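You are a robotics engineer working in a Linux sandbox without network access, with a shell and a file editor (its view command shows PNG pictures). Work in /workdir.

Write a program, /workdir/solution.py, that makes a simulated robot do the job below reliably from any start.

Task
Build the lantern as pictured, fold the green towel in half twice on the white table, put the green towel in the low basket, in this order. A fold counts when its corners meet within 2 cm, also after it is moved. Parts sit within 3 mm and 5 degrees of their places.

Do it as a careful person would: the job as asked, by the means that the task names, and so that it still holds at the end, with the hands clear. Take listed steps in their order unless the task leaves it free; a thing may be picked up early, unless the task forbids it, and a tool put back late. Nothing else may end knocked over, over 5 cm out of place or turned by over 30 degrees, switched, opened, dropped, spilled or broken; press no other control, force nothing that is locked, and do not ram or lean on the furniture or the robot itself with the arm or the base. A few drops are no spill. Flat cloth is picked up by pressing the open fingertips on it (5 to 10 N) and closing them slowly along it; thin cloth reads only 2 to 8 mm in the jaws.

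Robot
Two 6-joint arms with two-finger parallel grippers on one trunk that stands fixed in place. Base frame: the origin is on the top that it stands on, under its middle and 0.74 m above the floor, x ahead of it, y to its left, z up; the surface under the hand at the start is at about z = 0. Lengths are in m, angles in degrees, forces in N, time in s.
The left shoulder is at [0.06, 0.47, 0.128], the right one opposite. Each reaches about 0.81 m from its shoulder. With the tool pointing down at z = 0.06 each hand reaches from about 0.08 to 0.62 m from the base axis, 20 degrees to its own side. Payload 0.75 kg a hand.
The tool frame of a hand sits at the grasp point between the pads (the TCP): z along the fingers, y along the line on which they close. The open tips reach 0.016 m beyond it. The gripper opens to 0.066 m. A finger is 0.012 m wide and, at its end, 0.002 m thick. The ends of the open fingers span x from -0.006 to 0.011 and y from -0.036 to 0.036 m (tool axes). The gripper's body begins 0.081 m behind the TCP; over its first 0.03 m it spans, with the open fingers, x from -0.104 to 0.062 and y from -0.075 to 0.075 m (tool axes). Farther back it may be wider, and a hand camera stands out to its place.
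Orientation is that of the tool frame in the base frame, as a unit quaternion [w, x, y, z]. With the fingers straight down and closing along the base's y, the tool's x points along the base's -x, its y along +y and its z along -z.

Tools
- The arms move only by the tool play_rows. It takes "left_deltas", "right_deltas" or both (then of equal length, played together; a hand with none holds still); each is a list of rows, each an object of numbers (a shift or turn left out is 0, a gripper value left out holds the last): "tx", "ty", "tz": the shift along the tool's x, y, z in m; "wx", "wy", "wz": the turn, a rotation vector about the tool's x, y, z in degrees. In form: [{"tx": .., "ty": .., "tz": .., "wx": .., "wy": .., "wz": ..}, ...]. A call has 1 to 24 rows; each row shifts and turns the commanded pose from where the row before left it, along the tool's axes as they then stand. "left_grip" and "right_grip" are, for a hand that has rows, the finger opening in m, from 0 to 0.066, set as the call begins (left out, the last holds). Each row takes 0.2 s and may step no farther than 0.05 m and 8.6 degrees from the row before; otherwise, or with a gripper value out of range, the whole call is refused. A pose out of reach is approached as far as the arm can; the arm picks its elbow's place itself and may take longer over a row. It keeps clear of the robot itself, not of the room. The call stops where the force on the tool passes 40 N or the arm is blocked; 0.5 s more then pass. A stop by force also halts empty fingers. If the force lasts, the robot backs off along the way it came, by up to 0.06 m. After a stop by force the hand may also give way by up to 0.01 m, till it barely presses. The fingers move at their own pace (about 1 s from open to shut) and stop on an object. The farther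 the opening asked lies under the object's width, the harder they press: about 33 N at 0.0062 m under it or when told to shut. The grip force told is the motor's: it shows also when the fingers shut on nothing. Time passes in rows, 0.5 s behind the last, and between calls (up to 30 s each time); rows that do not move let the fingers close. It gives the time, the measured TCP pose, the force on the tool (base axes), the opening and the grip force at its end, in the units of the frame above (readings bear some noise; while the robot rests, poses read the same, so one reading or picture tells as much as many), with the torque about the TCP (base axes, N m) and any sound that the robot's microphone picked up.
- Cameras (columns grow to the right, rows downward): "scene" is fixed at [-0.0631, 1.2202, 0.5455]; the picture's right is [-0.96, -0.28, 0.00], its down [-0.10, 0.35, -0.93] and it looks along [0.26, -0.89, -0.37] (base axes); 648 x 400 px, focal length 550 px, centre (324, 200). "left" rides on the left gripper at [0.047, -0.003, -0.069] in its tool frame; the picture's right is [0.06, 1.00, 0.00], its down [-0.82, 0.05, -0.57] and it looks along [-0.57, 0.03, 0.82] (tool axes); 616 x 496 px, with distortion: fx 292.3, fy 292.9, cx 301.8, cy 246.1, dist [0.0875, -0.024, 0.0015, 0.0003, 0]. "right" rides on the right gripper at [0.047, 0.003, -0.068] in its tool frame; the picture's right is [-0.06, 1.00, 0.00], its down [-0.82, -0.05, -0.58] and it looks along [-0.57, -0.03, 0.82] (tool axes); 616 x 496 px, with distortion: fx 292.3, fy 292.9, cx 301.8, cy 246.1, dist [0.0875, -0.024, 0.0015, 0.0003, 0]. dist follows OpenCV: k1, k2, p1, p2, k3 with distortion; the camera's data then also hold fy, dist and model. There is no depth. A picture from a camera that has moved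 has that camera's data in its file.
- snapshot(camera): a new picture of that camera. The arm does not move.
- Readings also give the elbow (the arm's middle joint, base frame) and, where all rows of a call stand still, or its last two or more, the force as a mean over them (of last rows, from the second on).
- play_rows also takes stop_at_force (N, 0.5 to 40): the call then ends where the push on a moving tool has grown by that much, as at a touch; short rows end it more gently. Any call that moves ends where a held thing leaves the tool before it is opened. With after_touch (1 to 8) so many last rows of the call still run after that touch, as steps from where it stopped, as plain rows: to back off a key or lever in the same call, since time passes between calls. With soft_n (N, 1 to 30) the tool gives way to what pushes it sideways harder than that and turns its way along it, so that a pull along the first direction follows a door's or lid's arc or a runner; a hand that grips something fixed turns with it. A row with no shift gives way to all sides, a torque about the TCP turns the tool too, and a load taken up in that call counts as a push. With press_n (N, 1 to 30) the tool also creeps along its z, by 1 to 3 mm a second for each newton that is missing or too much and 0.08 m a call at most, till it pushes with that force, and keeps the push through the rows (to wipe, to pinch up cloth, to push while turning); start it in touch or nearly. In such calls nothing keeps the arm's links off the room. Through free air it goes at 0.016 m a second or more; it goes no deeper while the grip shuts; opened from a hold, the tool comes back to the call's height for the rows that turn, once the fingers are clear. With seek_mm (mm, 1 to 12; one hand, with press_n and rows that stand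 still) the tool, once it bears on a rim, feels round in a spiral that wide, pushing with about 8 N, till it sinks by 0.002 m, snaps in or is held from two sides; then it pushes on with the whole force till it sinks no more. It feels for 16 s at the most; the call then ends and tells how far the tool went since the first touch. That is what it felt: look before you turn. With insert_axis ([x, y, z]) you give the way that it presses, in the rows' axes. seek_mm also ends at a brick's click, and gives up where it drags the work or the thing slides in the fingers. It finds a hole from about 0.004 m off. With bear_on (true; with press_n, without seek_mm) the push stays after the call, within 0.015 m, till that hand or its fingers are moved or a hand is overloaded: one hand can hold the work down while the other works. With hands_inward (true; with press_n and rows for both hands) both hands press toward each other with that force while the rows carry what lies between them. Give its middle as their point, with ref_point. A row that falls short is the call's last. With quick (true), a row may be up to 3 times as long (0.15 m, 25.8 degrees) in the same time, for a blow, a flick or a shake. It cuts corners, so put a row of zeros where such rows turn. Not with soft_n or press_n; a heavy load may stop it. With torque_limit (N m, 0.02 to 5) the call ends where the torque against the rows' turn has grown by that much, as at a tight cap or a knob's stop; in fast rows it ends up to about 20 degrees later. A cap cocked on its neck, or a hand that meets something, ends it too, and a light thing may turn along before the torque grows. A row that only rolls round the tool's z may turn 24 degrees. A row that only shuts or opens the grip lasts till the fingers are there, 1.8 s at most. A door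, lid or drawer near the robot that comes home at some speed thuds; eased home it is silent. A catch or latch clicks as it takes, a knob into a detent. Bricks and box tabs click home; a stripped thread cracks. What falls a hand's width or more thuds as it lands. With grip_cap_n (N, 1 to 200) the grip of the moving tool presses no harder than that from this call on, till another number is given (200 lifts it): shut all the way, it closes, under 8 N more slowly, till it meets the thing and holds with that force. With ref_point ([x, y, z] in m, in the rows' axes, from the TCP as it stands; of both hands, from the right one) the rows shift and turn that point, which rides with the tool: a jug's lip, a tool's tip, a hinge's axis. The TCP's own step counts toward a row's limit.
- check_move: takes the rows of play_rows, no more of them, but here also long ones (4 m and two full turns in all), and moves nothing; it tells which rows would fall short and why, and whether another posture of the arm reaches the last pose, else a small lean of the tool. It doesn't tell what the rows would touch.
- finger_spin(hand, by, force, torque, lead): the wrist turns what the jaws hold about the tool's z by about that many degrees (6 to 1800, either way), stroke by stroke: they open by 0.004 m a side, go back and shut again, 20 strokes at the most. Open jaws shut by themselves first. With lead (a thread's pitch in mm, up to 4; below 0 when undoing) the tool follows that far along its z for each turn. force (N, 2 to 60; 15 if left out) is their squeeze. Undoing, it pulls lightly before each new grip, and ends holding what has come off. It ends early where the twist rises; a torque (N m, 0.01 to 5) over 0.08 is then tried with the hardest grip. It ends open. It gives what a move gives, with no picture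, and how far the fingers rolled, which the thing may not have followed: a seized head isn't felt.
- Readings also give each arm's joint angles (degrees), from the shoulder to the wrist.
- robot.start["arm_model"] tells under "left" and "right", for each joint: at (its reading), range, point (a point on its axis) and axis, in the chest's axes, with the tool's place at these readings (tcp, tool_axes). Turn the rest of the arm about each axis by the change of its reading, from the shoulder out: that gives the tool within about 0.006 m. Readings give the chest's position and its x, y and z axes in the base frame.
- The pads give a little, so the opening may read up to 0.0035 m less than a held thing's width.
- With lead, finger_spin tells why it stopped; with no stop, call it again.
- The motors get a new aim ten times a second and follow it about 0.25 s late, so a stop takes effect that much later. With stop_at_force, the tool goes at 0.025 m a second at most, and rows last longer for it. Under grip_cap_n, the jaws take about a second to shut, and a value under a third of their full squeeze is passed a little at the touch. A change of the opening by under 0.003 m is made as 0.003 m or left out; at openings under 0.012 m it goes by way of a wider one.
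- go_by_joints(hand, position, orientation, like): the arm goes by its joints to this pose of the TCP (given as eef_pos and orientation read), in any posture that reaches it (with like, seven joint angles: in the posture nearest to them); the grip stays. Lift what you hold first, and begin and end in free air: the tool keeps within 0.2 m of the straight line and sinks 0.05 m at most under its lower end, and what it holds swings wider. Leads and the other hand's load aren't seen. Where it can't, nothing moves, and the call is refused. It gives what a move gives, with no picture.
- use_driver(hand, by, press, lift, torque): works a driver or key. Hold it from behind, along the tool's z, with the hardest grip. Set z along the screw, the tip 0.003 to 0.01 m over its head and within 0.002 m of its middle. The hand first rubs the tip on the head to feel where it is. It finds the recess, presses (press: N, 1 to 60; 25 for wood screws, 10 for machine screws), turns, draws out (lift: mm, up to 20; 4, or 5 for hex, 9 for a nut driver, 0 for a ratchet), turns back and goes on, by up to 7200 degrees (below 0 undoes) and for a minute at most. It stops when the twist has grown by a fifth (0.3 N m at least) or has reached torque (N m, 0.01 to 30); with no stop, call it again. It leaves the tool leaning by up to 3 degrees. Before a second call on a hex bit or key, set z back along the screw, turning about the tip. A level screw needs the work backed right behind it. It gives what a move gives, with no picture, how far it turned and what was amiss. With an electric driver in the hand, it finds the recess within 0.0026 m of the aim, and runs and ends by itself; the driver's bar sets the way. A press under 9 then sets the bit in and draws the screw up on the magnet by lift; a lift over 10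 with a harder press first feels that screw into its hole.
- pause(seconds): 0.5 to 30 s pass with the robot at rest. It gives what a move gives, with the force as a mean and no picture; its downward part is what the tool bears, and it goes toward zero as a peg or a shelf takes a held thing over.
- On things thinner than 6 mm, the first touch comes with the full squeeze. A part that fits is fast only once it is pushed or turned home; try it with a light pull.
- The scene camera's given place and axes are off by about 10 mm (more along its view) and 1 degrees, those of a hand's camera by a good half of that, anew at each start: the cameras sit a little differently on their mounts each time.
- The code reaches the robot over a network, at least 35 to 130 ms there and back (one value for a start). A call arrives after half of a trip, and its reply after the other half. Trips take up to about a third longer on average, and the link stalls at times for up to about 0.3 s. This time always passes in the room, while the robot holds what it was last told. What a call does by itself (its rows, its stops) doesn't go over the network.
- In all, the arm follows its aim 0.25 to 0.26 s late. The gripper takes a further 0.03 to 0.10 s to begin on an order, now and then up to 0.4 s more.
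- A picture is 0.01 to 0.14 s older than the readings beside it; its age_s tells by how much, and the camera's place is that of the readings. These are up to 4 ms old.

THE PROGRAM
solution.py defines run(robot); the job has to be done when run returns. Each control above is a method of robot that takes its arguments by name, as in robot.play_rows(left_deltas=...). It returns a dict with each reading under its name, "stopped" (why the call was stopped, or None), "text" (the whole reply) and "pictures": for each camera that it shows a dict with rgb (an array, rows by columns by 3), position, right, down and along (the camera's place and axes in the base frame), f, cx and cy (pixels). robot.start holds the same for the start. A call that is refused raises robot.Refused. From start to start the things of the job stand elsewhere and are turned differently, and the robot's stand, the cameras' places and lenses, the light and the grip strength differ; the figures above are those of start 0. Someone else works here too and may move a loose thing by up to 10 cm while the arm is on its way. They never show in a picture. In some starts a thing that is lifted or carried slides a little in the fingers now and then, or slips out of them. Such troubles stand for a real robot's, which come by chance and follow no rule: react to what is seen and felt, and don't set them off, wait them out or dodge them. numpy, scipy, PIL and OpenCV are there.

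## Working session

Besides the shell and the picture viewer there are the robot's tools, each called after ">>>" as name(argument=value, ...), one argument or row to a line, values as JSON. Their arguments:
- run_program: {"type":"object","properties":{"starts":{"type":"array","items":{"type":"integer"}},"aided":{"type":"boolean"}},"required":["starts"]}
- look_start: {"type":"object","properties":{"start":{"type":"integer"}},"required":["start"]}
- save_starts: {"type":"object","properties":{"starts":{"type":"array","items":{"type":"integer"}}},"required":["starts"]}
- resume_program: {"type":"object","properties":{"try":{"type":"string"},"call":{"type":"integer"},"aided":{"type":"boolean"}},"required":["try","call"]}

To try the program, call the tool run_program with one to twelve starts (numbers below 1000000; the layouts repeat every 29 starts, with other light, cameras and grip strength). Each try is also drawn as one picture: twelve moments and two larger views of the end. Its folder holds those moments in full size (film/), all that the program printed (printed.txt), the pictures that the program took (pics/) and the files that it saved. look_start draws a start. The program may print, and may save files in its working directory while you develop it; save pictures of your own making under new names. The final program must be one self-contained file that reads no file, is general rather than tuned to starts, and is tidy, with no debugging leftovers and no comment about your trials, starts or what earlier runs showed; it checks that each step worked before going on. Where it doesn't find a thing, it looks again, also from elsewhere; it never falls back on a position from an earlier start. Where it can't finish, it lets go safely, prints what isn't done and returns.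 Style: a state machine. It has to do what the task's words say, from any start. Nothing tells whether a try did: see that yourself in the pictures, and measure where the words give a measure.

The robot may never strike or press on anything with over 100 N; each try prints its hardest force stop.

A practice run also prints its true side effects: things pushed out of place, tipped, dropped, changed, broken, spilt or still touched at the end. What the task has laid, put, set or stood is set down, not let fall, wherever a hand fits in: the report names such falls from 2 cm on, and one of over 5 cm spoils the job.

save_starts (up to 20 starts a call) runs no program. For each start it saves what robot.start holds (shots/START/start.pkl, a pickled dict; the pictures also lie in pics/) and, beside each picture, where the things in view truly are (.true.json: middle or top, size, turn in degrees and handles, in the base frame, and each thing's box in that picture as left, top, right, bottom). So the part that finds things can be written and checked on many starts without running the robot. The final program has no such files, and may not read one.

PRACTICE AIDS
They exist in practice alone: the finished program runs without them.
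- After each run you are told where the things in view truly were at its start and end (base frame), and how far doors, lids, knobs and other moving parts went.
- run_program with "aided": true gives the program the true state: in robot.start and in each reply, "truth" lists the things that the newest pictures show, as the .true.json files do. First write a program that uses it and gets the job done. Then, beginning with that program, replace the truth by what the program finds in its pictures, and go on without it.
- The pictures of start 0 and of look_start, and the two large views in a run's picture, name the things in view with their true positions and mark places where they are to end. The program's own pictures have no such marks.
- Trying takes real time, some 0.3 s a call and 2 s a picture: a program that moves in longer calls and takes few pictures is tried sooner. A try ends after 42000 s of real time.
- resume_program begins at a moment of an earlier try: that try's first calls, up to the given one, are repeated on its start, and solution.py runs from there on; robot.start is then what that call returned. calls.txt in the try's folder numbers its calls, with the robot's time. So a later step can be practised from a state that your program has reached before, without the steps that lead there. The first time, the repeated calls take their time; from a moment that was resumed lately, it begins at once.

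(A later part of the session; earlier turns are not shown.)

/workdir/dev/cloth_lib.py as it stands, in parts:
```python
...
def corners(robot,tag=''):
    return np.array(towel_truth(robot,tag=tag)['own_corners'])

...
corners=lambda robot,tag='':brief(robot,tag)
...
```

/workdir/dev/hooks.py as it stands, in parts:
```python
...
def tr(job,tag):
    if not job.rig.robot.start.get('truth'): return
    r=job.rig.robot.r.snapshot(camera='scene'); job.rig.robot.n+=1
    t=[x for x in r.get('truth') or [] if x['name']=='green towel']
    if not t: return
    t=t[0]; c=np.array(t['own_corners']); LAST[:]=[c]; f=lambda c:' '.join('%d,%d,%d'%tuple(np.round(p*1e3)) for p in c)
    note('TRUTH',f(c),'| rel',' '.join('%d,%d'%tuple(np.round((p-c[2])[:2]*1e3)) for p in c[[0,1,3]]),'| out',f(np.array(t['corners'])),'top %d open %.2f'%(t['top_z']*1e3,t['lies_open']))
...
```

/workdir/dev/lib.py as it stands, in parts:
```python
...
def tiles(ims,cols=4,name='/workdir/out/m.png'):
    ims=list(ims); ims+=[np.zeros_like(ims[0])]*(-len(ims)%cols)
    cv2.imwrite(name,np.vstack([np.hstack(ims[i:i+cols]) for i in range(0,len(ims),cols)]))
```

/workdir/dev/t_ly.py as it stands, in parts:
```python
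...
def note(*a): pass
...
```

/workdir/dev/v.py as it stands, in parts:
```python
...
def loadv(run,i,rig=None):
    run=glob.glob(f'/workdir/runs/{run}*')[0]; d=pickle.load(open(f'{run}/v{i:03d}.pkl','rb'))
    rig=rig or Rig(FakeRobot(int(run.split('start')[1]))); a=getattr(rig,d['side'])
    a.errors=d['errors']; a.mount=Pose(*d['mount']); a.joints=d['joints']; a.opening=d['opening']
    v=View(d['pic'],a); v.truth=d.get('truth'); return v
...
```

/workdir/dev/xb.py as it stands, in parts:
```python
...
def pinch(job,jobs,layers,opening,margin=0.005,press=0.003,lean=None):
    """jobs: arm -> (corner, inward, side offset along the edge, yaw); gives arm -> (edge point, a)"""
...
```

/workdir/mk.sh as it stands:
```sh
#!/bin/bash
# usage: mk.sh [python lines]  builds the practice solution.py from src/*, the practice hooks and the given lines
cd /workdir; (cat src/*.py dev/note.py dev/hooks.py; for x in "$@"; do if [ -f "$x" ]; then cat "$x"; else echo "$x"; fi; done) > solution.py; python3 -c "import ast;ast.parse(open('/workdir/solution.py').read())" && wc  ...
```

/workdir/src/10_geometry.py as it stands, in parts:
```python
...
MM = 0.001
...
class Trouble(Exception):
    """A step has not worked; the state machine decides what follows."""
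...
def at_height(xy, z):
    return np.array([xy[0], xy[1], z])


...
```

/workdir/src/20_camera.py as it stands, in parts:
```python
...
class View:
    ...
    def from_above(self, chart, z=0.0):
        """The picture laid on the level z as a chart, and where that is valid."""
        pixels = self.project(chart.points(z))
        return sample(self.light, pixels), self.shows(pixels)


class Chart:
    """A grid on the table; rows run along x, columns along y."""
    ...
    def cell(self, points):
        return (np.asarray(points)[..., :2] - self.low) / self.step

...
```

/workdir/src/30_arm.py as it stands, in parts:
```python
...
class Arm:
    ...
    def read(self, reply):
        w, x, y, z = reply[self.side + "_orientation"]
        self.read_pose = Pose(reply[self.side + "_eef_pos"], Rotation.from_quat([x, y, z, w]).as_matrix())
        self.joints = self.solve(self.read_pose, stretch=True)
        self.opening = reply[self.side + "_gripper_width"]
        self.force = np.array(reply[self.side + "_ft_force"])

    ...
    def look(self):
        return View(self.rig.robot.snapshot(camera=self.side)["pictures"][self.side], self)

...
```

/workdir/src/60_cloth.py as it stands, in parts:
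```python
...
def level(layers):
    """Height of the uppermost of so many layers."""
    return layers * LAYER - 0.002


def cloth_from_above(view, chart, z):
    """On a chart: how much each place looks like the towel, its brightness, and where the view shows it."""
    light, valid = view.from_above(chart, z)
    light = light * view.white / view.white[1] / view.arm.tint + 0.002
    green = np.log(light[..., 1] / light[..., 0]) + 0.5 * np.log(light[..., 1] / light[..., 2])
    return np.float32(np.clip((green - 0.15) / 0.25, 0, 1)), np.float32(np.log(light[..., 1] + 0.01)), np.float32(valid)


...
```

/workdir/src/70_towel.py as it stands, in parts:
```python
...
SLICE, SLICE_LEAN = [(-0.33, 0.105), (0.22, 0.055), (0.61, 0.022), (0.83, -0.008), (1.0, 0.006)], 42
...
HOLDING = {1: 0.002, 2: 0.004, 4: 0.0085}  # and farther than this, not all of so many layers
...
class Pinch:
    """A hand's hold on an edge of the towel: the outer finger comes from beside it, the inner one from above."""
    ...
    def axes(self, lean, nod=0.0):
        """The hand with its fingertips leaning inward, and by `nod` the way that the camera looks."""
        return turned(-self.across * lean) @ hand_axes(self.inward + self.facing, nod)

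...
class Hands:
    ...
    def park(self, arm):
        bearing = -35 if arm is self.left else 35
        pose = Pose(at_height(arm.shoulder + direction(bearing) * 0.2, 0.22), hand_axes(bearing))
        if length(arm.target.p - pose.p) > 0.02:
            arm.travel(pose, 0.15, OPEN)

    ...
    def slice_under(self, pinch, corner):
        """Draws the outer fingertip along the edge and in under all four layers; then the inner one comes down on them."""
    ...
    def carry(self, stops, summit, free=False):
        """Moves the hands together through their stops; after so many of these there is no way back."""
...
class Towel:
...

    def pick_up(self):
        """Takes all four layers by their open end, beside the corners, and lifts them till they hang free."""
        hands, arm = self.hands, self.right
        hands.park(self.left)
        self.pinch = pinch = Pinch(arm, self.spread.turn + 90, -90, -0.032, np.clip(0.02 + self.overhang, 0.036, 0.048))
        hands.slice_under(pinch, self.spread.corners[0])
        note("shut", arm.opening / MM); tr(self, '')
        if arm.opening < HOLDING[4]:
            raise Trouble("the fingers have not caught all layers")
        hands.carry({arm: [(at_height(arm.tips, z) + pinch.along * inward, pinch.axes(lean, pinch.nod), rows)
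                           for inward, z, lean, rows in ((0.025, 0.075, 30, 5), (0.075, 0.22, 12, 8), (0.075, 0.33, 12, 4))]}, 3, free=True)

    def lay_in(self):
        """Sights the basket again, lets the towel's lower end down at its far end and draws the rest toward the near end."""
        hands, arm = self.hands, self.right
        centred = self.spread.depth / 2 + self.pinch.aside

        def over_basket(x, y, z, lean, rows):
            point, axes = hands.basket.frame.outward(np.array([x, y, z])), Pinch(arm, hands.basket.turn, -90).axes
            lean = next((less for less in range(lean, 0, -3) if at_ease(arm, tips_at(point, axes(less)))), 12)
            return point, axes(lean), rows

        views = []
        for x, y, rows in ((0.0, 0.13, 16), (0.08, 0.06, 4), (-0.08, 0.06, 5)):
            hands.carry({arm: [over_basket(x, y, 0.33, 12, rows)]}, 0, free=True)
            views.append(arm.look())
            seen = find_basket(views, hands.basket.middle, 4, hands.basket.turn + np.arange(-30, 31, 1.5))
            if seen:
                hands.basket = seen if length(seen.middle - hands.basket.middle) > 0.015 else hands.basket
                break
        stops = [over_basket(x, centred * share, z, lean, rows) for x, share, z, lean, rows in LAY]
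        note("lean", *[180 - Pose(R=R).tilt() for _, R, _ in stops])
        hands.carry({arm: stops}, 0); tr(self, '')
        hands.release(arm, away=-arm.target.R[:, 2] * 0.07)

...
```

```bash
cd /workdir && sed -n 262,295p src/70_towel.py; cat dev/p_s3.py; cat dev/note.py dev/hooks.py
```

```text
                return arm.play(arm.line(pose, step=step) + [None] * (1 if opening else 3), opening, free=False)
            except Slip:
                continue

    def scoop(self, pinch):
        """Shuts the fingers on two layers in stages. The inner one pins them, the outer one scoops along the table."""
        pin = pinch.arm.target.outward(TIPS) + pinch.gape(pinch.opening, rise_angle(2, pinch.opening))
        for opening in (0.041, 0.028, 0.014, 0):
            lean = rise_angle(2, opening)
            self.narrow(pinch.arm, opening, pinch.pose(pin - pinch.gape(opening or 0.006, lean), lean), 0.007)

    def slice_under(self, pinch, corner):
        """Draws the outer fingertip along the edge and in under all four layers; then the inner one comes down on them."""
        arm, way = pinch.arm, [(share * pinch.depth, pinch.aside - beside) for share, beside in SLICE]
        frame, rim = self.sight_edge(pinch, corner, 4, [(x + 0.02, y, SLICE_LEAN) for x, y in way])
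        places = [frame.outward(np.array([x + edge_at(rim, y), y, 0])) for x, y in way]

        def outer_tip_at(place, opening=pinch.opening):
            return pinch.pose(place + pinch.gape(opening, SLICE_LEAN), SLICE_LEAN)

        start = outer_tip_at(places[0])
        if self.basket.clearance(start.outward(hand_hull(pinch.opening))) < 0.005:
            raise Trouble("the basket is in the hand's way")
        arm.play(arm.line(start.shifted(UP * 0.025)), pinch.opening)
        table = UP * (self.touch(arm, start.outward(TIPS), start.R) - start.outward(TIPS)[2] - 0.001)
        note("pinch", arm.side, "depth", pinch.depth / MM, "edge", np.array([edge_at(rim, y) for x, y in way]) / MM, "nod", pinch.nod, "touch", table[2] / MM + 1)
        arm.move(*(outer_tip_at(place + table) for place in places), step=0.005, free=False)
        for opening in (0.035, 0.02, 0):
            self.narrow(arm, opening, outer_tip_at(places[-1] + table, opening or 0.012), 0.005)

    def carry(self, stops, summit, free=False):
        """Moves the hands together through their stops; after so many of these there is no way back."""
        self.paths = {arm: [arm.aim] + track(arm, stops[arm]) for arm in stops}
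        self.summit = sum(stop[2] for stop in next(iter(stops.values()))[:summit])
resume_from({234:('115_start234',474),239:('115_start239',568),236:('115_start236',434),238:('115_start238',401)})
def _pick(job):
    T=job.towel; H=T.hands; arm=T.right; H.park(T.left)
    pinch=Pinch(arm,T.spread.turn+90,-90,-0.032,np.clip(0.02+T.overhang,0.036,0.048)); H.slice_under(pinch,T.spread.corners[0])
    note('shut',arm.opening/MM,T.spread.corners[0].tip/MM); tr(job,''); p=arm.tips
    for inward,z,lean in ((0.025,0.075,30),(0.04,0.1,20),(0.055,0.13,12)):
        H.carry({arm:[(at_height(p,z)+pinch.along*inward,pinch.axes(lean,pinch.nod),4)]},0,free=True); arm.look(); tr(job,'')
    H.carry({arm:[(at_height(p,0.075)+pinch.along*0.025,pinch.axes(30,pinch.nod),5),(p+UP*0.003,pinch.axes(42,pinch.nod),5)]},0); H.release(arm,away=-arm.target.R[:,2]*0.06); tr(job,'')
    return None
Job.pick_up_towel=_pick

import time, pickle, os
np.set_printoptions(precision=1,suppress=True,linewidth=200)
START=int(os.getcwd().split('start')[-1]) if 'start' in os.getcwd() else -1
LOG=[]
def note(*a):
    print(*['[%.2f %.2f]'%(x.match,x.extent) if isinstance(x,Sighting) else '%.1f'%x if isinstance(x,float) else x for x in a],file=open('notes.txt','a'))
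_look=Arm.look
def look(self):
    r=self.rig.robot.snapshot(camera=self.side); p=r['pictures'][self.side]
    LOG.append(dict(side=self.side,pic=p,joints=self.joints,opening=self.opening,errors=self.errors.copy(),mount=(self.mount.p,self.mount.R),truth=r.get('truth')))
    pickle.dump(LOG[-1],open('v%03d.pkl'%(len(LOG)-1),'wb')); note('#',len(LOG)-1)
    return View(p,self)
Arm.look=look

import io
class Counted:
    def __init__(s,r,n): s.r=r; s.n=n; s.start=r.start; s.Refused=r.Refused
    def __getattr__(s,k):
        f=getattr(s.r,k)
        def g(**kw):
            s.n+=1; out=f(**kw)
            if out.get('stopped'): note('STOPPED',s.n,out['stopped'])
            return out
        return g
class Pick(pickle.Pickler):
    def persistent_id(s,o):
        if isinstance(o,Counted): return ('robot',)
        if isinstance(o,Shape): return ('shape',o.name)
        if isinstance(o,View): return ('none',)
        if isinstance(o,type) and globals().get(o.__name__) is o: return ('class',o.__name__)
class Unpick(pickle.Unpickler):
    def persistent_load(s,p):
        return {'robot':lambda:s.robot,'shape':lambda:globals()[p[1].upper()],'none':lambda:None,'class':lambda:globals()[p[1]]}[p[0]]()
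LAST=[]; BAIL=2; MEND=False; RESUME=None; UNTIL=None; PATCH=lambda job:None
def tr(job,tag):
    if not job.rig.robot.start.get('truth'): return
    r=job.rig.robot.r.snapshot(camera='scene'); job.rig.robot.n+=1
    t=[x for x in r.get('truth') or [] if x['name']=='green towel']
    if not t: return
    t=t[0]; c=np.array(t['own_corners']); LAST[:]=[c]; f=lambda c:' '.join('%d,%d,%d'%tuple(np.round(p*1e3)) for p in c)
    note('TRUTH',f(c),'| rel',' '.join('%d,%d'%tuple(np.round((p-c[2])[:2]*1e3)) for p in c[[0,1,3]]),'| out',f(np.array(t['corners'])),'top %d open %.2f'%(t['top_z']*1e3,t['lies_open']))
def tints(job,run):
    import glob
    fs=sorted(glob.glob('/workdir/runs/%s*/v0*.pkl'%run))[:30]; ds=[pickle.load(open(f,'rb')) for f in fs]
    for a in (job.rig.left,job.rig.right):
        vs=[View(d['pic'],a) for d in [d for d in ds if d['side']==a.side][:10]]; a.tint=np.median([v.white/v.white[1] for v in vs],axis=0)
def run(robot):
    if RESUME:
        import glob
        u=Unpick(open(glob.glob('/workdir/runs/%s*/ck%03d.pkl'%RESUME)[0],'rb')); u.robot=robot=Counted(robot,RESUME[1]); job=u.load()
    else:
        robot=Counted(robot,0); job=Job(robot)
    job.attempts=getattr(job,'attempts',0); job.good_folds=getattr(job,'good_folds',job.towel.folds if job.towel else 0); job.in_basket=False; PATCH(job); t0=time.time()
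    while job.state and job.state!=UNTIL:
        Pick(open('ck%03d.pkl'%robot.n,'wb')).dump(job); note('==',job.state,'call',robot.n,'real',int(time.time()-t0))
        st=job.state; job.step()
        if job.towel and (job.setbacks>=BAIL or job.state=='open_fold' and not MEND) or job.setbacks>=BAIL+3: break
        if st in ('open_flap','slide_towel','fold_once','fold_twice','pick_up_towel','lay_in_basket','let_go','open_fold') : tr(job,st)
    Pick(open('ck%03d.pkl'%robot.n,'wb')).dump(job); note('== end',job.state,'call',robot.n,'real',int(time.time()-t0))
def resume_from(table):
    global RESUME
    RESUME=table[START]
R76={130:('076_start130',351),131:('076_start131',298),132:('076_start132',313),133:('076_start133',326),134:('076_start134',380),136:('076_start136',431),137:('076_start137',323)}
Lantern.tilt=np.eye(3); Lantern.part_lost=False; Lantern.stood_at=None
```

```bash
cd /workdir && cat src/30_arm.py src/20_camera.py; cat dev/st.py; cat dev/v.py; ls runs 2>/dev/null | tail -5; ls
```

```text
# ---------------------------------------------------------------- arms

UPPER_ARM, FOREARM, HAND = np.array([0.05955, 0.0, 0.3]), 0.3, 0.1998
JOINT_LIMITS = np.array([[-172, -100, 22, -100, 12, -170], [172, 67, 174, 100, 122, 170]])
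ELBOW_LIMIT = -0.575                                       # there may be a wall on the right
FRICTION = np.array([0.17, 0.17, 0.4, 0.2, 0.22, 0.15])    # how far each joint trails its command, degrees
SHOULDER_FRICTION, SHOULDER_SAG = 1.1, 2.45                # more of it, and sag, for each metre of reach
STILL = dict.fromkeys(("tx", "ty", "tz", "wx", "wy", "wz"), 0.0)
OPEN = 0.066
TIPS = np.array([0.0025, 0.0, 0.016])                      # between the fingertips, tool frame


def tips_at(point, R):
    return Pose(point - R @ TIPS, R)


class Arm:
    """One arm: its kinematics, its calibration and its moves. Poses are true poses unless named otherwise."""

    def __init__(self, rig, side):
        self.rig, self.side = rig, side
        start = rig.robot.start
        self.shoulder = np.add(start["arm_model"][side]["point"][1], start["chest position"])
        self.errors = np.zeros(12)         # joint offsets; shift and turn of the hand on the wrist (mm, degrees)
        self.tint = np.ones(3)             # the white table as this hand's camera shows it
        self.read(start)
        picture = start["pictures"][side]
        axes = Rotation.from_matrix(np.c_[picture["right"], picture["down"], picture["along"]]).as_matrix()
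        self.mount = self.read_pose.inverse() * Pose(picture["position"], axes)
        self.restart()

    def read(self, reply):
        w, x, y, z = reply[self.side + "_orientation"]
        self.read_pose = Pose(reply[self.side + "_eef_pos"], Rotation.from_quat([x, y, z, w]).as_matrix())
        self.joints = self.solve(self.read_pose, stretch=True)
        self.opening = reply[self.side + "_gripper_width"]
        self.force = np.array(reply[self.side + "_ft_force"])

    def chain(self, joints):
        upper = about_z(joints[0]) @ about_y(joints[1])
        fore = upper @ about_y(joints[2])
        R = fore @ about_z(joints[3]) @ about_y(joints[4]) @ about_z(joints[5])
        return Pose(self.shoulder + upper @ UPPER_ARM + fore[:, 2] * FOREARM + R[:, 2] * HAND, R)

    def solve(self, pose, stretch=False):
        """Joint angles, elbow up, for a pose as the arm reads it; None beyond its reach."""
        wrist = pose.p - pose.R[:, 2] * HAND - self.shoulder
        upper, skew = length(UPPER_ARM), np.arctan2(UPPER_ARM[0], UPPER_ARM[2])
        cosine = (wrist @ wrist - upper ** 2 - FOREARM ** 2) / (2 * upper * FOREARM)
        if abs(cosine) > 1 and not stretch:
            return None
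        bend = np.arccos(np.clip(cosine, -1, 1))
        lift = (np.arctan2(length(wrist[:2]), wrist[2]) - skew
                - np.arctan2(FOREARM * np.sin(bend), upper + FOREARM * np.cos(bend)))
        waist, lift, elbow = heading(wrist), np.degrees(lift), np.degrees(bend + skew)
        M = (about_z(waist) @ about_y(lift + elbow)).T @ pose.R
        return np.array([waist, lift, elbow, heading(M[:, 2]), np.degrees(np.arccos(np.clip(M[2, 2], -1, 1))),
                         heading([-M[2, 0], M[2, 1]])])

    def true_pose(self, joints, errors=None):
        errors = self.errors if errors is None else errors
        return self.chain(joints + errors[:6]) * Pose.of(errors[6:])

    def joints_for(self, pose, margin=0.0):
        """The readings at which the hand truly has this pose; None where it cannot."""
        joints = self.solve(pose * Pose.of(self.errors[6:]).inverse())
        if joints is None:
            return None
        joints = joints - self.errors[:6]
        elbow = self.shoulder + about_z(joints[0]) @ about_y(joints[1]) @ UPPER_ARM
        free = (JOINT_LIMITS[0] + margin < joints).all() and (joints < JOINT_LIMITS[1] - margin).all() and elbow[1] > ELBOW_LIMIT
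        return joints if free else None

    def reaches(self, *poses):
        return all(self.joints_for(pose) is not None for pose in poses)

    @property
    def pose(self):
        return self.true_pose(self.joints)

    @property
    def tips(self):
        return self.pose.outward(TIPS)

    @property
    def target(self):
        return self.true_pose(self.aim)

    def bearing(self, point):
        return heading(np.asarray(point)[:2] - self.shoulder[:2])

    def needs(self, pose):
        joints = self.joints_for(pose)
        if joints is None:
            raise Trouble(f"the {self.side} hand cannot reach {pose.p.round(3)}")
        return joints

    def swing(self, pose, pace=1.0, start=None):
        """Joint angles, row by row, of an arc about the shoulder to this pose."""
        start, goal = self.aim if start is None else start, self.needs(pose)
        first, last = (self.chain(np.r_[0, q[1:]]).p - self.shoulder for q in (start, goal))
        travel = length(last - first) + np.radians(abs(goal[0] - start[0])) * max(first[0], last[0])
        turn = np.abs(goal - start)
        spin = abs(goal[0] - start[0] - goal[5] + start[5]) + turn[3] + abs((goal - start)[[1, 2, 4]].sum())
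        count = int(max(travel / 0.04, spin / 7.5, turn.max() / 12) / pace) + 1
        path = []
        for share in np.linspace(0, 1, count + 1)[1:-1]:
            joints = start + (goal - start) * share
            place = self.shoulder + about_z(joints[0]) @ (first + (last - first) * share)
            path.append(self.solve(Pose(place, self.chain(joints).R), stretch=True))
        return path + [goal]

    def line(self, *poses, step=0.02, start=None):
        """Joint angles, row by row, of straight lines through these poses."""
        start, path = start or self.target, []
        for pose in poses:
            count = int(max(length(pose.p - start.p) / step, length(turn_of(start.R.T @ pose.R)) / 7.5)) + 1
            path += [self.needs(start.toward(pose, (i + 1) / count)) for i in range(count)]
            start = pose
        return path

    def rows_to(self, joints):
        """Rows to these joint angles; the command leads each joint by its friction."""
        reach = length((self.chain(joints).p - self.shoulder)[:2])
        friction = FRICTION + np.eye(6)[1] * SHOULDER_FRICTION * reach
        self.lead = np.clip(self.lead + 8 * (joints - self.aim), -friction, friction)
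        self.aim = joints
        start, goal = self.command, self.chain(joints + self.lead - np.eye(6)[1] * SHOULDER_SAG * (reach - 0.24))
        whole = start.inverse() * goal
        count = int(max(length(whole.p) / 0.049, length(turn_of(whole.R)) / 8.5)) + 1
        rows = []
        for i in range(count):
            pose = start.toward(goal, (i + 1) / count)
            step = self.command.inverse() * pose
            shift, turn = step.p.round(4), turn_of(step.R).round(2)       # as finely as the robot takes them
            rows.append(dict(zip(STILL, map(float, np.r_[shift, turn]))))
            self.command = self.command * Pose(shift, turned(turn))
        return rows

    def restart(self):
        """After a stop the robot's command starts afresh from where the hand is."""
        self.command, self.aim, self.lead, self.trust = self.read_pose, self.joints, np.zeros(6), 1.0

    def follow_press(self):
        """A call with a set push moves the command along the fingers, to somewhat beyond the touch."""
        along = self.read_pose.R[:, 2]
        self.command = self.command.shifted(along * ((self.read_pose.p - self.chain(self.aim).p) @ along + 0.01))
        self.aim, self.trust = self.joints, 1.0

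    def learn(self):
        """A hand that has come to rest off its aim in free air tells where the command really is."""
        aim = self.chain(self.aim)
        self.command = aim.toward(self.read_pose, self.trust) * aim.inverse() * self.command
        self.trust = max(0.5, self.trust * 0.7)

    def play(self, path, grip=None, **options):
        return self.rig.play({self: path}, {self: grip}, **options)

    def go(self, pose, grip=None, pace=1.0):
        return self.play(self.swing(pose, pace), grip)

    def move(self, *poses, step=0.02, **options):
        return self.play(self.line(*poses, step=step), **options)

    def hold_still(self, rows, grip=None, **options):
        return self.play([None] * rows, grip, free=False, **options)

    def above(self, pose, height):
        """The pose with the fingertips raised to this height, drawn in where the reach ends."""
        lifted = pose.shifted(UP * max(0.0, height - pose.outward(TIPS)[2]))
        for inward in np.arange(0, 0.2, 0.01) if lifted.p[2] > pose.p[2] else []:
            drawn_in = lifted.shifted(-direction(self.bearing(pose.p)) * inward)
            if self.reaches(drawn_in) and self.needs(drawn_in)[2] > 32:
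                return drawn_in
        return pose

    def rise(self, height):
        """Rows that bring the fingertips up to this height."""
        start = self.target
        top = self.above(start, height)
        return self.line(top, step=0.03) if top.p[2] > start.p[2] + 0.005 else []

    def travel(self, pose, height, grip=None):
        """Goes to a pose with the fingertips at least this high on the way."""
        above = self.above(pose, height)
        path = self.rise(height)
        path += self.swing(above, start=path[-1] if path else None)
        if above.p[2] > pose.p[2]:
            path += self.line(pose, step=0.025, start=above)
        return self.play(path, grip)

    def ease_down(self, pose, drop):
        """Rows that come straight down onto a pose; each joint ends from the same side every time."""
        top, start = pose.shifted(UP * drop), self.target
        path = self.line(start.shifted(UP * max(0.0, top.p[2] - start.p[2])), top, step=0.008)
        side = np.where(self.needs(pose) - path[-1] < -0.02, -1, 1)
        return path + [path[-1] - side * [0.3, 0, 0, 0.5, 0, 0], path[-1], path[-1]] + self.line(pose, step=0.002, start=top)

    def look(self):
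        return View(self.rig.robot.snapshot(camera=self.side)["pictures"][self.side], self)

    def get_to_know_camera(self, views):
        self.mount = find_mount(views, self.mount)
        self.tint = np.median([view.white / view.white[1] for view in views], axis=0)

    def viewpoint(self, place, spot, twist=0.0):
        """The hand at `place` with `spot` in the part of the picture that the fingers leave free."""
        sight = spot - place - UP * 0.06
        lean = np.degrees(np.arctan2(length(sight[:2]) + 0.04, -sight[2])) - 24
        return Pose(place, turned(unit(sight) * twist) @ hand_axes(heading(sight), lean))


class Rig:
    """Both arms and the calls that move them."""

    def __init__(self, robot):
        self.robot = robot
        self.left, self.right = Arm(self, "left"), Arm(self, "right")

    def play(self, paths, grips, free=True, **options):
        """Plays paths of joint angles together; None is a row that stands still."""
        todo = {arm: list(path) for arm, path in paths.items()}
        while any(todo.values()):
            rows = {arm: [] for arm in todo}
            while any(todo.values()) and max(map(len, rows.values())) < 21:
                for arm, path in todo.items():
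                    joints = path.pop(0) if path else None
                    rows[arm] += [STILL] if joints is None else arm.rows_to(joints)
                for some in rows.values():
                    some += [STILL] * (max(map(len, rows.values())) - len(some))
            call = {arm.side + "_deltas": some for arm, some in rows.items()}
            call.update({arm.side + "_grip": float(np.clip(grip, 0, OPEN)) for arm, grip in grips.items() if grip is not None})
            reply = self.robot.play_rows(**call, **options)
            self.left.read(reply)
            self.right.read(reply)
            cut_short = reply["stopped"] or any("out of reach" in key for key in reply)
            for arm in todo:
                if cut_short:
                    arm.restart()
                elif "press_n" in options:
                    arm.follow_press()
                elif free and not any(todo.values()):
                    arm.learn()
            if reply["stopped"] and "stop_at_force" not in options:
                raise (Slip if "left the tool" in reply["stopped"] else Trouble)(reply["stopped"].split(";")[0])
            if cut_short:
                break
        return reply

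# ---------------------------------------------------------------- pictures

def sample(image, pixels):
    pixels = np.asarray(pixels, np.float32)
    if pixels.ndim == 2:
        return sample(image, pixels[:, None])[:, 0]
    return cv2.remap(image, pixels[..., 0], pixels[..., 1], cv2.INTER_LINEAR, borderMode=cv2.BORDER_REPLICATE)


def blurred(image, sigma):
    return cv2.GaussianBlur(image, (0, 0), sigma)


def disc(radius):
    return cv2.getStructuringElement(cv2.MORPH_ELLIPSE, (2 * radius + 1, 2 * radius + 1))


def find_steps(image, pixels, normals, mix, reach):
    """The clearest rise of a mix of colours along each normal: its place, and its slope against the darker side."""
    steps = np.arange(-reach - 2.5, reach + 2.51, 0.5)
    profile = (sample(image, pixels[:, None] + normals[:, None] * steps[:, None]) * mix[..., None, :]).sum(2)
    rise = profile[:, 5:-3] - profile[:, 3:-5]
    before, peak, after = rise[:, :-2], rise[:, 1:-1], rise[:, 2:]
    darker = np.minimum(np.abs(profile[:, :-10]), np.abs(profile[:, 10:]))
    contrast = peak / (darker + 0.02) * ((peak >= before) & (peak >= after))
    offset = steps[5:-5] + 0.25 * (before - after) / np.minimum(before - 2 * peak + after, -1e-9)
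    best = np.arange(len(pixels)), contrast.argmax(1)
    return pixels + normals * np.clip(offset[best], -reach, reach)[:, None], contrast[best]


# Outline of a finger as its camera sees it (mm, tool frame, y from the pad outward):
# the far edge, the end and the near edge.
FINGER_EDGES = np.array([[[-20.56, 4.87, -33.32], [-1.90, -0.36, 16.0]],
                         [[-1.48, -0.14, 16.0], [6.24, -0.10, 16.0]],
                         [[7.20, 4.14, 13.89], [16.44, 20.54, -28.34]]])


def finger_points(points, side, opening):
    return (np.asarray(points) * MM + [0, opening / 2, 0]) * [1, side, 1]


class View:
    """A picture of a hand camera, with the readings that tell where it was taken from."""

    def __init__(self, picture, arm):
        self.arm, self.joints, self.opening = arm, arm.joints, arm.opening
        self.focal = np.array([picture["f"], picture["fy"]])
        self.centre = np.array([picture["cx"], picture["cy"]]) - 0.5
        self.lens = np.array(picture["dist"], float)
        self.light = blurred((picture["rgb"].astype(np.float32) / 255) ** 2.2, 0.7)
        self.height, self.width = self.light.shape[:2]
        self.white = np.median(self.light[self.light[..., 1] >= np.percentile(self.light[..., 1], 85)], axis=0)
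        self.light /= self.white
        coolness = np.clip(blurred((self.light[..., 2] + 0.03) / (self.light[..., 0] + 0.03), 0.7), 0.6, 1.05) ** 3
        self.channels = np.dstack([self.light, coolness])
        self.place()

    def place(self):
        """Takes the camera's pose and the fingers' outline from the arm's present calibration."""
        self.tool = self.arm.true_pose(self.joints)
        self.camera = self.tool * self.arm.mount
        far, end, near = FINGER_EDGES
        outline = np.array([far[0] + (far[0] - far[1]) * 0.6, far[1], near[0] + [-1, -4.5, 3], near[1],
                            near[1] + [4, 15, -6], near[1] + [4, 70, -6], [-20, 70, -50]])
        outline = np.vstack([np.linspace(a, b, 8) for a, b in zip(outline, np.roll(outline, -1, 0))])
        fingers = np.zeros((self.height, self.width), np.uint8)
        for side in (1, -1):
            points = self.arm.mount.inward(finger_points(outline, side, self.opening))
            cv2.fillPoly(fingers, [np.int32(self.pixels(points))], 1)
        self.clear = 1 - cv2.dilate(fingers, disc(5)).astype(np.float32)
        self.clear[:3] = self.clear[-3:] = self.clear[:, :3] = self.clear[:, -3:] = 0

    def pixels(self, points):
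        """Pixels of points in the camera's frame."""
        depth = np.maximum(points[..., 2], 1e-3)
        x, y = np.clip(points[..., 0] / depth, -4, 4), np.clip(points[..., 1] / depth, -4, 4)
        k1, k2, p1, p2, k3 = self.lens
        r2 = np.minimum(x * x + y * y, 2.2)
        gain = 1 + r2 * (k1 + r2 * (k2 + r2 * k3))
        bent = [x * gain + 2 * p1 * x * y + p2 * (r2 + 2 * x * x), y * gain + p1 * (r2 + 2 * y * y) + 2 * p2 * x * y]
        return np.stack(bent, -1) * self.focal + self.centre

    def project(self, points):
        return self.pixels(self.camera.inward(points))

    def shows(self, pixels):
        return sample(self.clear, pixels) > 0.99

    def from_above(self, chart, z=0.0):
        """The picture laid on the level z as a chart, and where that is valid."""
        pixels = self.project(chart.points(z))
        return sample(self.light, pixels), self.shows(pixels)


class Chart:
    """A grid on the table; rows run along x, columns along y."""

    def __init__(self, low, high, step):
        self.low, self.step = np.array(low[:2], float), step
        self.shape = tuple(np.ceil((np.array(high[:2]) - self.low) / step).astype(int))

    def points(self, z=0.0):
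        xy = self.place(np.moveaxis(np.indices(self.shape), 0, -1))
        return np.dstack([xy, np.full(self.shape, z)])

    def place(self, cells):
        return self.low + np.asarray(cells) * self.step

    def cell(self, points):
        return (np.asarray(points)[..., :2] - self.low) / self.step

    def lookup(self, image, points):
        return sample(image.astype(np.float32), self.cell(points)[..., ::-1])


def find_mount(views, nominal):
    """Where the camera sits on the hand, from the outline of the open fingers."""
    view = views[0]
    image = np.mean([v.light for v in views], axis=0)

    def outline(start):
        shares = [np.linspace(start, 0.94, 24), np.linspace(0.25, 0.75, 6), np.linspace(0.06, 1 - start, 24)]
        points = np.vstack([a + (b - a) * s[:, None] for (a, b), s in zip(FINGER_EDGES, shares)])
        ahead = points + np.vstack([np.tile(unit(b - a), (len(s), 1)) for (a, b), s in zip(FINGER_EDGES, shares)])
        both = [np.vstack([finger_points(p, side, view.opening) for side in (1, -1)]) for p in (points, ahead)]
        return both[0], both[1], np.repeat([1, -1], len(points))[:, None]

    def mount(error):
        return Pose(nominal.p + error[:3] * MM, turned(error[3:]) @ nominal.R)

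    def drawn(error, points, ahead, sides):
        pixels = view.pixels(mount(error).inward(points))
        along = unit(view.pixels(mount(error).inward(ahead)) - pixels)
        return pixels, along[:, ::-1] * [1, -1] * sides

    shifts = np.mgrid[-22:23:2, -16:17:2, -22:23:2].reshape(3, -1).T
    tips = outline(0.45)
    normals = drawn(np.zeros(6), *tips)[1]
    pixels = view.pixels(nominal.inward(tips[0][None] - shifts[:, None] * MM))
    bright = blurred(np.clip(image[..., 1] / 0.25, 0, 1), 2.5)
    score = (sample(bright, pixels + 5 * normals) - sample(bright, pixels - 5 * normals)).mean(1)
    error = np.r_[shifts[score.argmax()], 0.0, 0.0, 0.0]
    for start, reach in ((0.45, 9), (0.25, 6), (0.06, 4), (0.06, 2)):
        edges = outline(start)
        pixels, normals = drawn(error, *edges)
        found, contrast = find_steps(image, pixels, normals, np.full(3, 1 / 3), reach)
        good = (contrast > 0.4) & (found > 3).all(1) & (found < [view.width - 4, view.height - 4]).all(1)

        def misfit(e):
            gaps = ((drawn(e, *edges)[0] - found) * normals).sum(1)
            return np.r_[gaps[good] / 0.6, e[:3] / 8, e[3:] / 0.7]

        fit = least_squares(misfit, error, loss="cauchy")
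        error = fit.x
    if (np.abs(fit.fun[:-6]) < 1).sum() < 55:
        raise Trouble("the fingers do not stand out in the pictures")
    return mount(error)

import sys,glob,re
import numpy as np
# one line per step: corner misfits (c1,c2,c3 against c0), and the grips
for d in sorted(glob.glob('/workdir/runs/%s*'%sys.argv[1])):
    st=''; call=''; out=[]; ws=[]; last=None
    def flush():
        global ws,last
        if last is None: return
        c,top=last; f=lambda v:'%d,%d'%tuple(v[:2])
        if st in('fold_once','mend_half'): t='1-0 %s 2-3 %s'%(f(c[1]-c[0]),f(c[2]-c[3]))
        elif st in('open_flap','slide_towel','let_go'): t=None
        else: t=' '.join(f(c[i]-c[0]) for i in (1,2,3))+' MAX %d'%max(np.linalg.norm((a-b)[:2]) for a in c for b in c)
        out.append('\n   %s@%s %s | %s top %s'%(st,call,' '.join(ws),t,top) if t else ' %s(%s)'%(st[:4],' '.join(ws+[top]))); ws=[]; last=None
    for l in open(d+'/notes.txt'):
        l=re.sub(' +',' ',l).replace('[ ','[').replace(' ]',']'); w=l.split()
        if l.startswith('=='): flush(); st=w[1]; call=w[-3]
        elif l.startswith('VAR'): out.append(l.strip())
        elif l.startswith('take'): ws.append(w[1][0]+w[-1])
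        elif l.startswith('shut'): ws.append('w'+'/'.join(w[1:]))
        elif l.startswith('pinch'): ws.append('F%.0f'%float(w[-1].strip(']')))
        elif l.startswith('goal'): ws.append('g'+','.join(w[2:]).replace('.','').strip('[]'))
        elif l.startswith('TROUBLE'):
            if any(k in st for k in ('flap','towel','fold','half','quart','basket')): ws.append('!'+l[8:40].strip()+'!')
            else: out.append('!')
        elif l.startswith('misfit'): out.append('  seen '+' '.join('%d,%d'%tuple(round(float(x)) for x in g.split()) for g in re.findall(r'\[(.*?)\]',l)))
        elif l.startswith('TRUTH'): last=np.array([list(map(int,p.split(','))) for p in w[1:5]]),l.split('top ')[1].split()[0]
    flush(); print(d.split('_')[-1],''.join(out),'END',st)
import sys; sys.path.insert(0,'/workdir/dev')
from lib import *
def loadv(run,i,rig=None):
    run=glob.glob(f'/workdir/runs/{run}*')[0]; d=pickle.load(open(f'{run}/v{i:03d}.pkl','rb'))
    rig=rig or Rig(FakeRobot(int(run.split('start')[1]))); a=getattr(rig,d['side'])
    a.errors=d['errors']; a.mount=Pose(*d['mount']); a.joints=d['joints']; a.opening=d['opening']
    v=View(d['pic'],a); v.truth=d.get('truth'); return v
def whole(v,label='',k=0.75):
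    im=cv2.resize(cv2.rotate(rgb8(v),cv2.ROTATE_180),None,fx=k,fy=k,interpolation=cv2.INTER_AREA); cv2.putText(im,str(label),(4,16),0,0.55,(0,255,255),1); return im
if __name__=='__main__':
    tiles([whole(loadv(sys.argv[1],int(i)),i,float(sys.argv[3])) for i in sys.argv[4:]],int(sys.argv[2]))
115_start251
116_start233
117_start234
118_start239
119_start238
bak_src_13
bak_src_14
dev
mk.sh
out
pics
runs
shots
solution.py
src
start0
```

```bash
cd /workdir && for r in 117 118 119; do ls runs/${r}_*/ | tr '\n' ' '; cat runs/${r}_*/notes.txt | grep -v corner; done; cat dev/lib.py | head -40
```

```text
calls.txt ck474.pkl ck499.pkl film film.png notes.txt pics printed.txt solution.py v000.pkl v001.pkl v002.pkl v003.pkl == pick_up_towel call 474 real 0
# 0
pinch right depth 44.0 edge [ 9.4  4.2  0.8 -0.9 -0.9] nod 0 touch 5.4
shut 9.0 [ 208.  -164.2    8. ]
TRUTH 203,-143,3 207,-143,24 205,-154,41 200,-139,38 | rel -2,11 2,11 -5,15 | out 205,73,20 205,-154,41 325,-162,23 348,62,3 top 48 open 0.26
room 140.3
carried [-1.7  0.5 -1.3] 8.3
# 1
TRUTH 198,-143,3 207,-113,92 204,-121,109 198,-103,104 | rel -6,-22 3,8 -6,18 | out 204,73,20 198,-143,3 327,-137,31 347,61,3 top 112 open 0.24
room 146.0
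carried [ 0.2 -1.7  0. ] 8.3
# 2
TRUTH 197,-144,3 208,-96,122 206,-102,140 200,-84,132 | rel -9,-42 2,6 -6,18 | out 197,-144,3 307,-135,29 347,60,3 204,74,19 top 141 open 0.24
room 138.1
carried [ 1.1 -0.2 -0.4] 8.3
# 3
TRUTH 192,-145,3 209,-76,153 207,-79,172 202,-62,162 | rel -15,-66 2,3 -5,17 | out 192,-145,3 325,-97,156 346,55,3 203,74,17 top 173 open 0.22
room 126.2
carried [3.4 1.1 2.6] 8.0
TRUTH 188,-143,3 202,-152,8 200,-168,11 195,-149,20 | rel -12,25 2,16 -5,19 | out 200,-168,11 329,-168,26 346,56,3 204,71,19 top 36 open 0.27
TRUTH 188,-143,3 202,-152,8 199,-168,12 195,-149,20 | rel -11,25 3,16 -4,19 | out 199,-168,12 329,-168,26 346,56,3 204,71,19 top 36 open 0.27
== end None call 499 real 60
calls.txt ck568.pkl ck600.pkl film film.png notes.txt pics printed.txt solution.py v000.pkl v001.pkl v002.pkl v003.pkl == pick_up_towel call 568 real 0
# 0
pinch right depth 44.1 edge [17.   9.   4.9  1.   2.9] nod -3 touch 1.7
shut 16.9 [ 209.9 -166.2    8. ]
TRUTH 184,-129,6 192,-140,8 197,-148,26 192,-121,56 | rel -13,19 -5,8 -5,27 | out 197,-148,26 303,-154,34 351,56,3 210,78,22 top 63 open 0.25
room 135.6
carried [ 0.3 -3.2 -2.4] 15.1
# 1
TRUTH 190,-117,52 197,-121,75 195,-120,87 190,-87,113 | rel -5,3 2,-1 -5,33 | out 190,-117,52 303,-132,58 351,54,3 209,76,22 top 127 open 0.22
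room 159.9
carried [ 0.1 -0.1 -0.7] 8.5
# 2
TRUTH 174,-133,3 194,-87,111 196,-85,127 188,-64,133 | rel -22,-48 -2,-2 -8,21 | out 174,-133,3 302,-103,125 351,53,3 209,76,22 top 151 open 0.22
room 152.6
carried [ 0.  -0.8 -0.8] 8.5
# 3
TRUTH 171,-133,8 194,-69,142 196,-67,158 188,-46,162 | rel -25,-66 -2,-2 -8,21 | out 171,-133,8 316,-75,150 350,48,3 208,75,20 top 182 open 0.20
room 122.3
carried [0.7 4.5 5.6] 8.4
TRUTH 175,-135,3 205,-152,7 192,-149,13 188,-147,19 | rel -17,14 13,-3 -4,2 | out 175,-135,3 326,-172,19 350,49,3 208,70,21 top 34 open 0.27
TRUTH 175,-135,3 205,-152,7 192,-149,12 188,-147,18 | rel -17,14 13,-3 -4,2 | out 175,-135,3 326,-172,19 350,49,3 208,70,21 top 34 open 0.27
== end None call 600 real 99
calls.txt ck401.pkl ck429.pkl film film.png notes.txt pics printed.txt solution.py v000.pkl v001.pkl v002.pkl v003.pkl == pick_up_towel call 401 real 0
# 0
pinch right depth 36.9 edge [ 5.9  2.9 -0.2 -0.1 -1.4] nod -3 touch 2.2
shut 9.8 [ 205.9 -158.1    8. ]
TRUTH 207,-141,14 209,-148,27 205,-147,43 203,-138,46 | rel 2,6 4,-1 -2,9 | out 199,68,20 205,-147,43 335,-168,22 343,62,3 top 46 open 0.26
room 87.5
carried [-0.6 -1.6 -1.5] 8.8
# 1
TRUTH 207,-112,84 210,-118,98 207,-117,111 204,-107,113 | rel 0,5 3,-1 -3,10 | out 207,-117,111 319,-155,72 344,59,3 200,70,17 top 113 open 0.23
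room 138.4
carried [-0.4 -0.7 -1.5] 8.8
# 2
TRUTH 208,-94,112 211,-98,127 209,-94,141 206,-84,141 | rel -1,0 2,-4 -3,10 | out 204,-91,94 317,-139,104 344,54,3 201,72,15 top 141 open 0.20
room 145.9
carried [ 0.3 -0.7  0.1] 8.8
# 3
TRUTH 210,-77,146 213,-78,161 210,-72,174 207,-63,173 | rel 0,-5 3,-6 -3,9 | out 202,-77,109 310,-131,97 340,41,3 197,60,11 top 174 open 0.17
room 74.0
carried [-1.1  3.9  4. ] 8.8
TRUTH 200,-163,3 204,-171,7 200,-175,13 195,-165,20 | rel 0,12 4,4 -5,10 | out 196,59,12 200,-175,13 336,-177,29 340,44,3 top 35 open 0.27
TRUTH 200,-163,3 204,-171,7 200,-175,12 195,-165,20 | rel 0,12 4,4 -5,10 | out 196,59,12 200,-175,12 335,-177,30 340,44,3 top 36 open 0.27
== end None call 429 real 71
"""Loads src/* as a module-like namespace for offline work."""
import glob,pickle,sys,numpy as np
for _f in sorted(glob.glob('/workdir/src/*.py')):
    exec(compile(open(_f).read(),_f,'exec'),globals())
np.set_printoptions(precision=2,suppress=True,linewidth=200)
class FakeRobot:
    def __init__(s,n): s.start=pickle.load(open(f'/workdir/shots/{n%29}/start.pkl','rb'))
def rgb8(v,gain=0.8): return np.ascontiguousarray((np.clip(v.light*gain,0,1)**(1/2.2)*255).astype(np.uint8)[...,::-1])
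def overlay(v,items,others=None,zoom=3,size=None):
    """items: [(shape,pose)] -> rotated crop round the first"""
    im=cv2.resize(rgb8(v),None,fx=zoom,fy=zoom,interpolation=cv2.INTER_CUBIC); box=None
    for sh,p in items:
        o=Outline(v,sh,p,{k:q for k,q in (others or {}).items() if k is not sh}); ok=v.shows(o.pixels)
        for q,k in zip(o.pixels,ok): cv2.circle(im,tuple(np.int32((q+0.5)*zoom*8-4)),8,(0,255,0) if k else (255,0,0),-1,cv2.LINE_AA,3)
        if box is None: box=(o.pixels.min(0)+o.pixels.max(0))/2; half=size or max(60,int(np.ptp(o.pixels,axis=0).max()*0.65))
    c=cv2.getRectSubPix(im,(2*half*zoom,2*half*zoom),tuple(map(float,box*zoom)))
    return cv2.resize(cv2.rotate(c,cv2.ROTATE_180),(400,400),interpolation=cv2.INTER_AREA)
def tiles(ims,cols=4,name='/workdir/out/m.png'):
    ims=list(ims); ims+=[np.zeros_like(ims[0])]*(-len(ims)%cols)
    cv2.imwrite(name,np.vstack([np.hstack(ims[i:i+cols]) for i in range(0,len(ims),cols)]))
```

```bash
cd /workdir && cat > dev/left_behind.py <<'E'
import sys; sys.path.insert(0,'/workdir/dev')
from v import *
ims=[]
for run,c in (('117',(0.208,-0.164)),('118',(0.21,-0.166)),('119',(0.206,-0.158))):
    for i in (2,3):
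        v=loadv(run,i); v.arm.tint=v.white/v.white[1]
        ch=Chart((0.1,-0.3),(0.45,0.05),0.001)
        light,valid=v.from_above(ch,0.003); g,_,valid=cloth_from_above(v,ch,0.003)
        im=np.ascontiguousarray((np.clip(light*0.8,0,1)**(1/2.2)*255).astype(np.uint8)[...,::-1]); im[valid==0]//=3
        cv2.circle(im,tuple(np.int32(ch.cell(np.array(c))[::-1])),3,(0,0,255),-1)
        cv2.circle(im,tuple(np.int32(ch.cell(v.camera.p)[::-1])),3,(255,0,0),-1)
        ims.append(cv2.rotate(im,cv2.ROTATE_180))
tiles(ims,2)
E
python3 dev/left_behind.py
```

```text
(no output)
```

View /workdir/out/m.png

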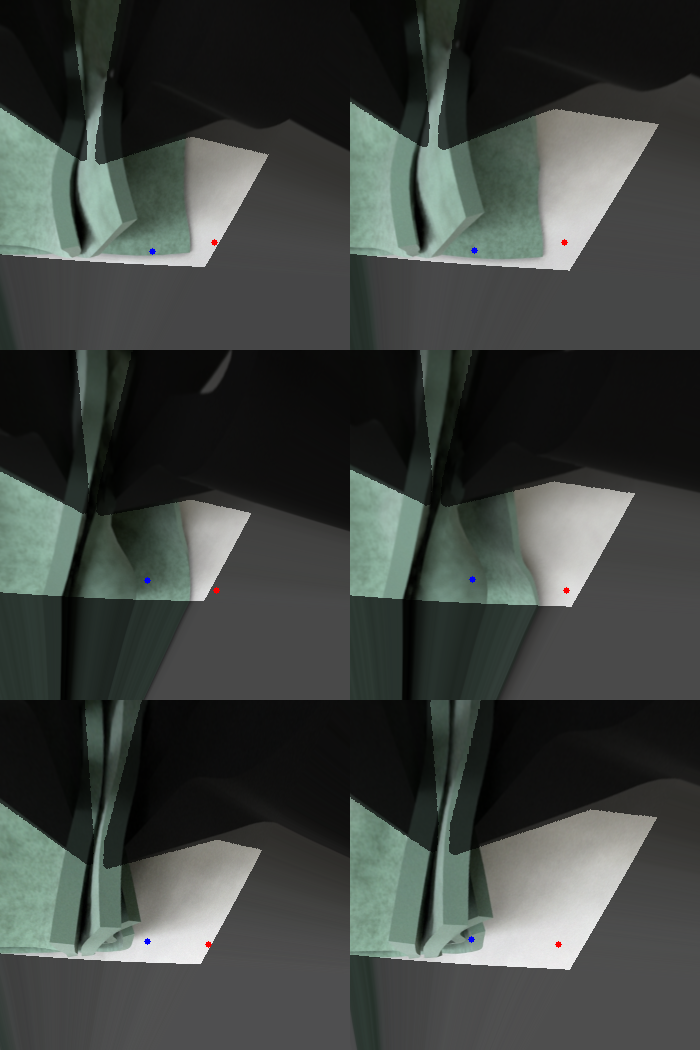

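```bash
cd /workdir && python3 - <<'E'
p='src/70_towel.py'; s=open(p).read()
old=s[s.index("    def pick_up(self):"):s.index("    def lay_in(self):")]
new='''    def pick_up(self):
        """Takes all four layers by their open end, beside the corners, and lifts them till they hang free."""
        hands, arm, corner = self.hands, self.right, self.spread.corners[0]
        hands.park(self.left)
        self.pinch = pinch = Pinch(arm, self.spread.turn + 90, -90, -0.032, np.clip(0.02 + self.overhang, 0.036, 0.048))
        hands.slice_under(pinch, corner)
        note("shut", arm.opening / MM); tr(self, '')
        if arm.opening < HOLDING[4]:
            raise Trouble("the fingers have not caught all layers")
        start = arm.tips

        def lift(*stops, free=True):
            hands.carry({arm: [(at_height(start, z) + pinch.along * inward, pinch.axes(lean, pinch.nod), rows)
                               for inward, z, lean, rows in stops]}, len(stops), free)

        lift((0.025, 0.075, 30, 5), (0.055, 0.13, 12, 5))
        strip = corner.tip + pinch.along * 0.043 - pinch.across * 0.05
        green, _, valid = cloth_from_above(arm.look(), Chart(strip - (0.03, 0.012, 0), strip + (0.03, 0.012, 0), 0.002), level(1))
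        note("left behind", (green * valid).sum() / valid.sum() * 100, valid.mean() * 100)
        if (green * valid).sum() > 0.5 * valid.sum():
            lift((0.025, 0.075, 30, 5), (0.0, start[2] + 0.003, SLICE_LEAN, 5), free=False)
            self.overhang = max(self.overhang, 0.016) + 0.008
            raise Trouble("the lowest layer has stayed on the table")
        lift((0.075, 0.22, 12, 4), (0.075, 0.33, 12, 4))

'''
s=s.replace(old,new); open(p,'w').write(s)
E
./mk.sh "BAIL=4"
```

```text
2254 solution.py
```

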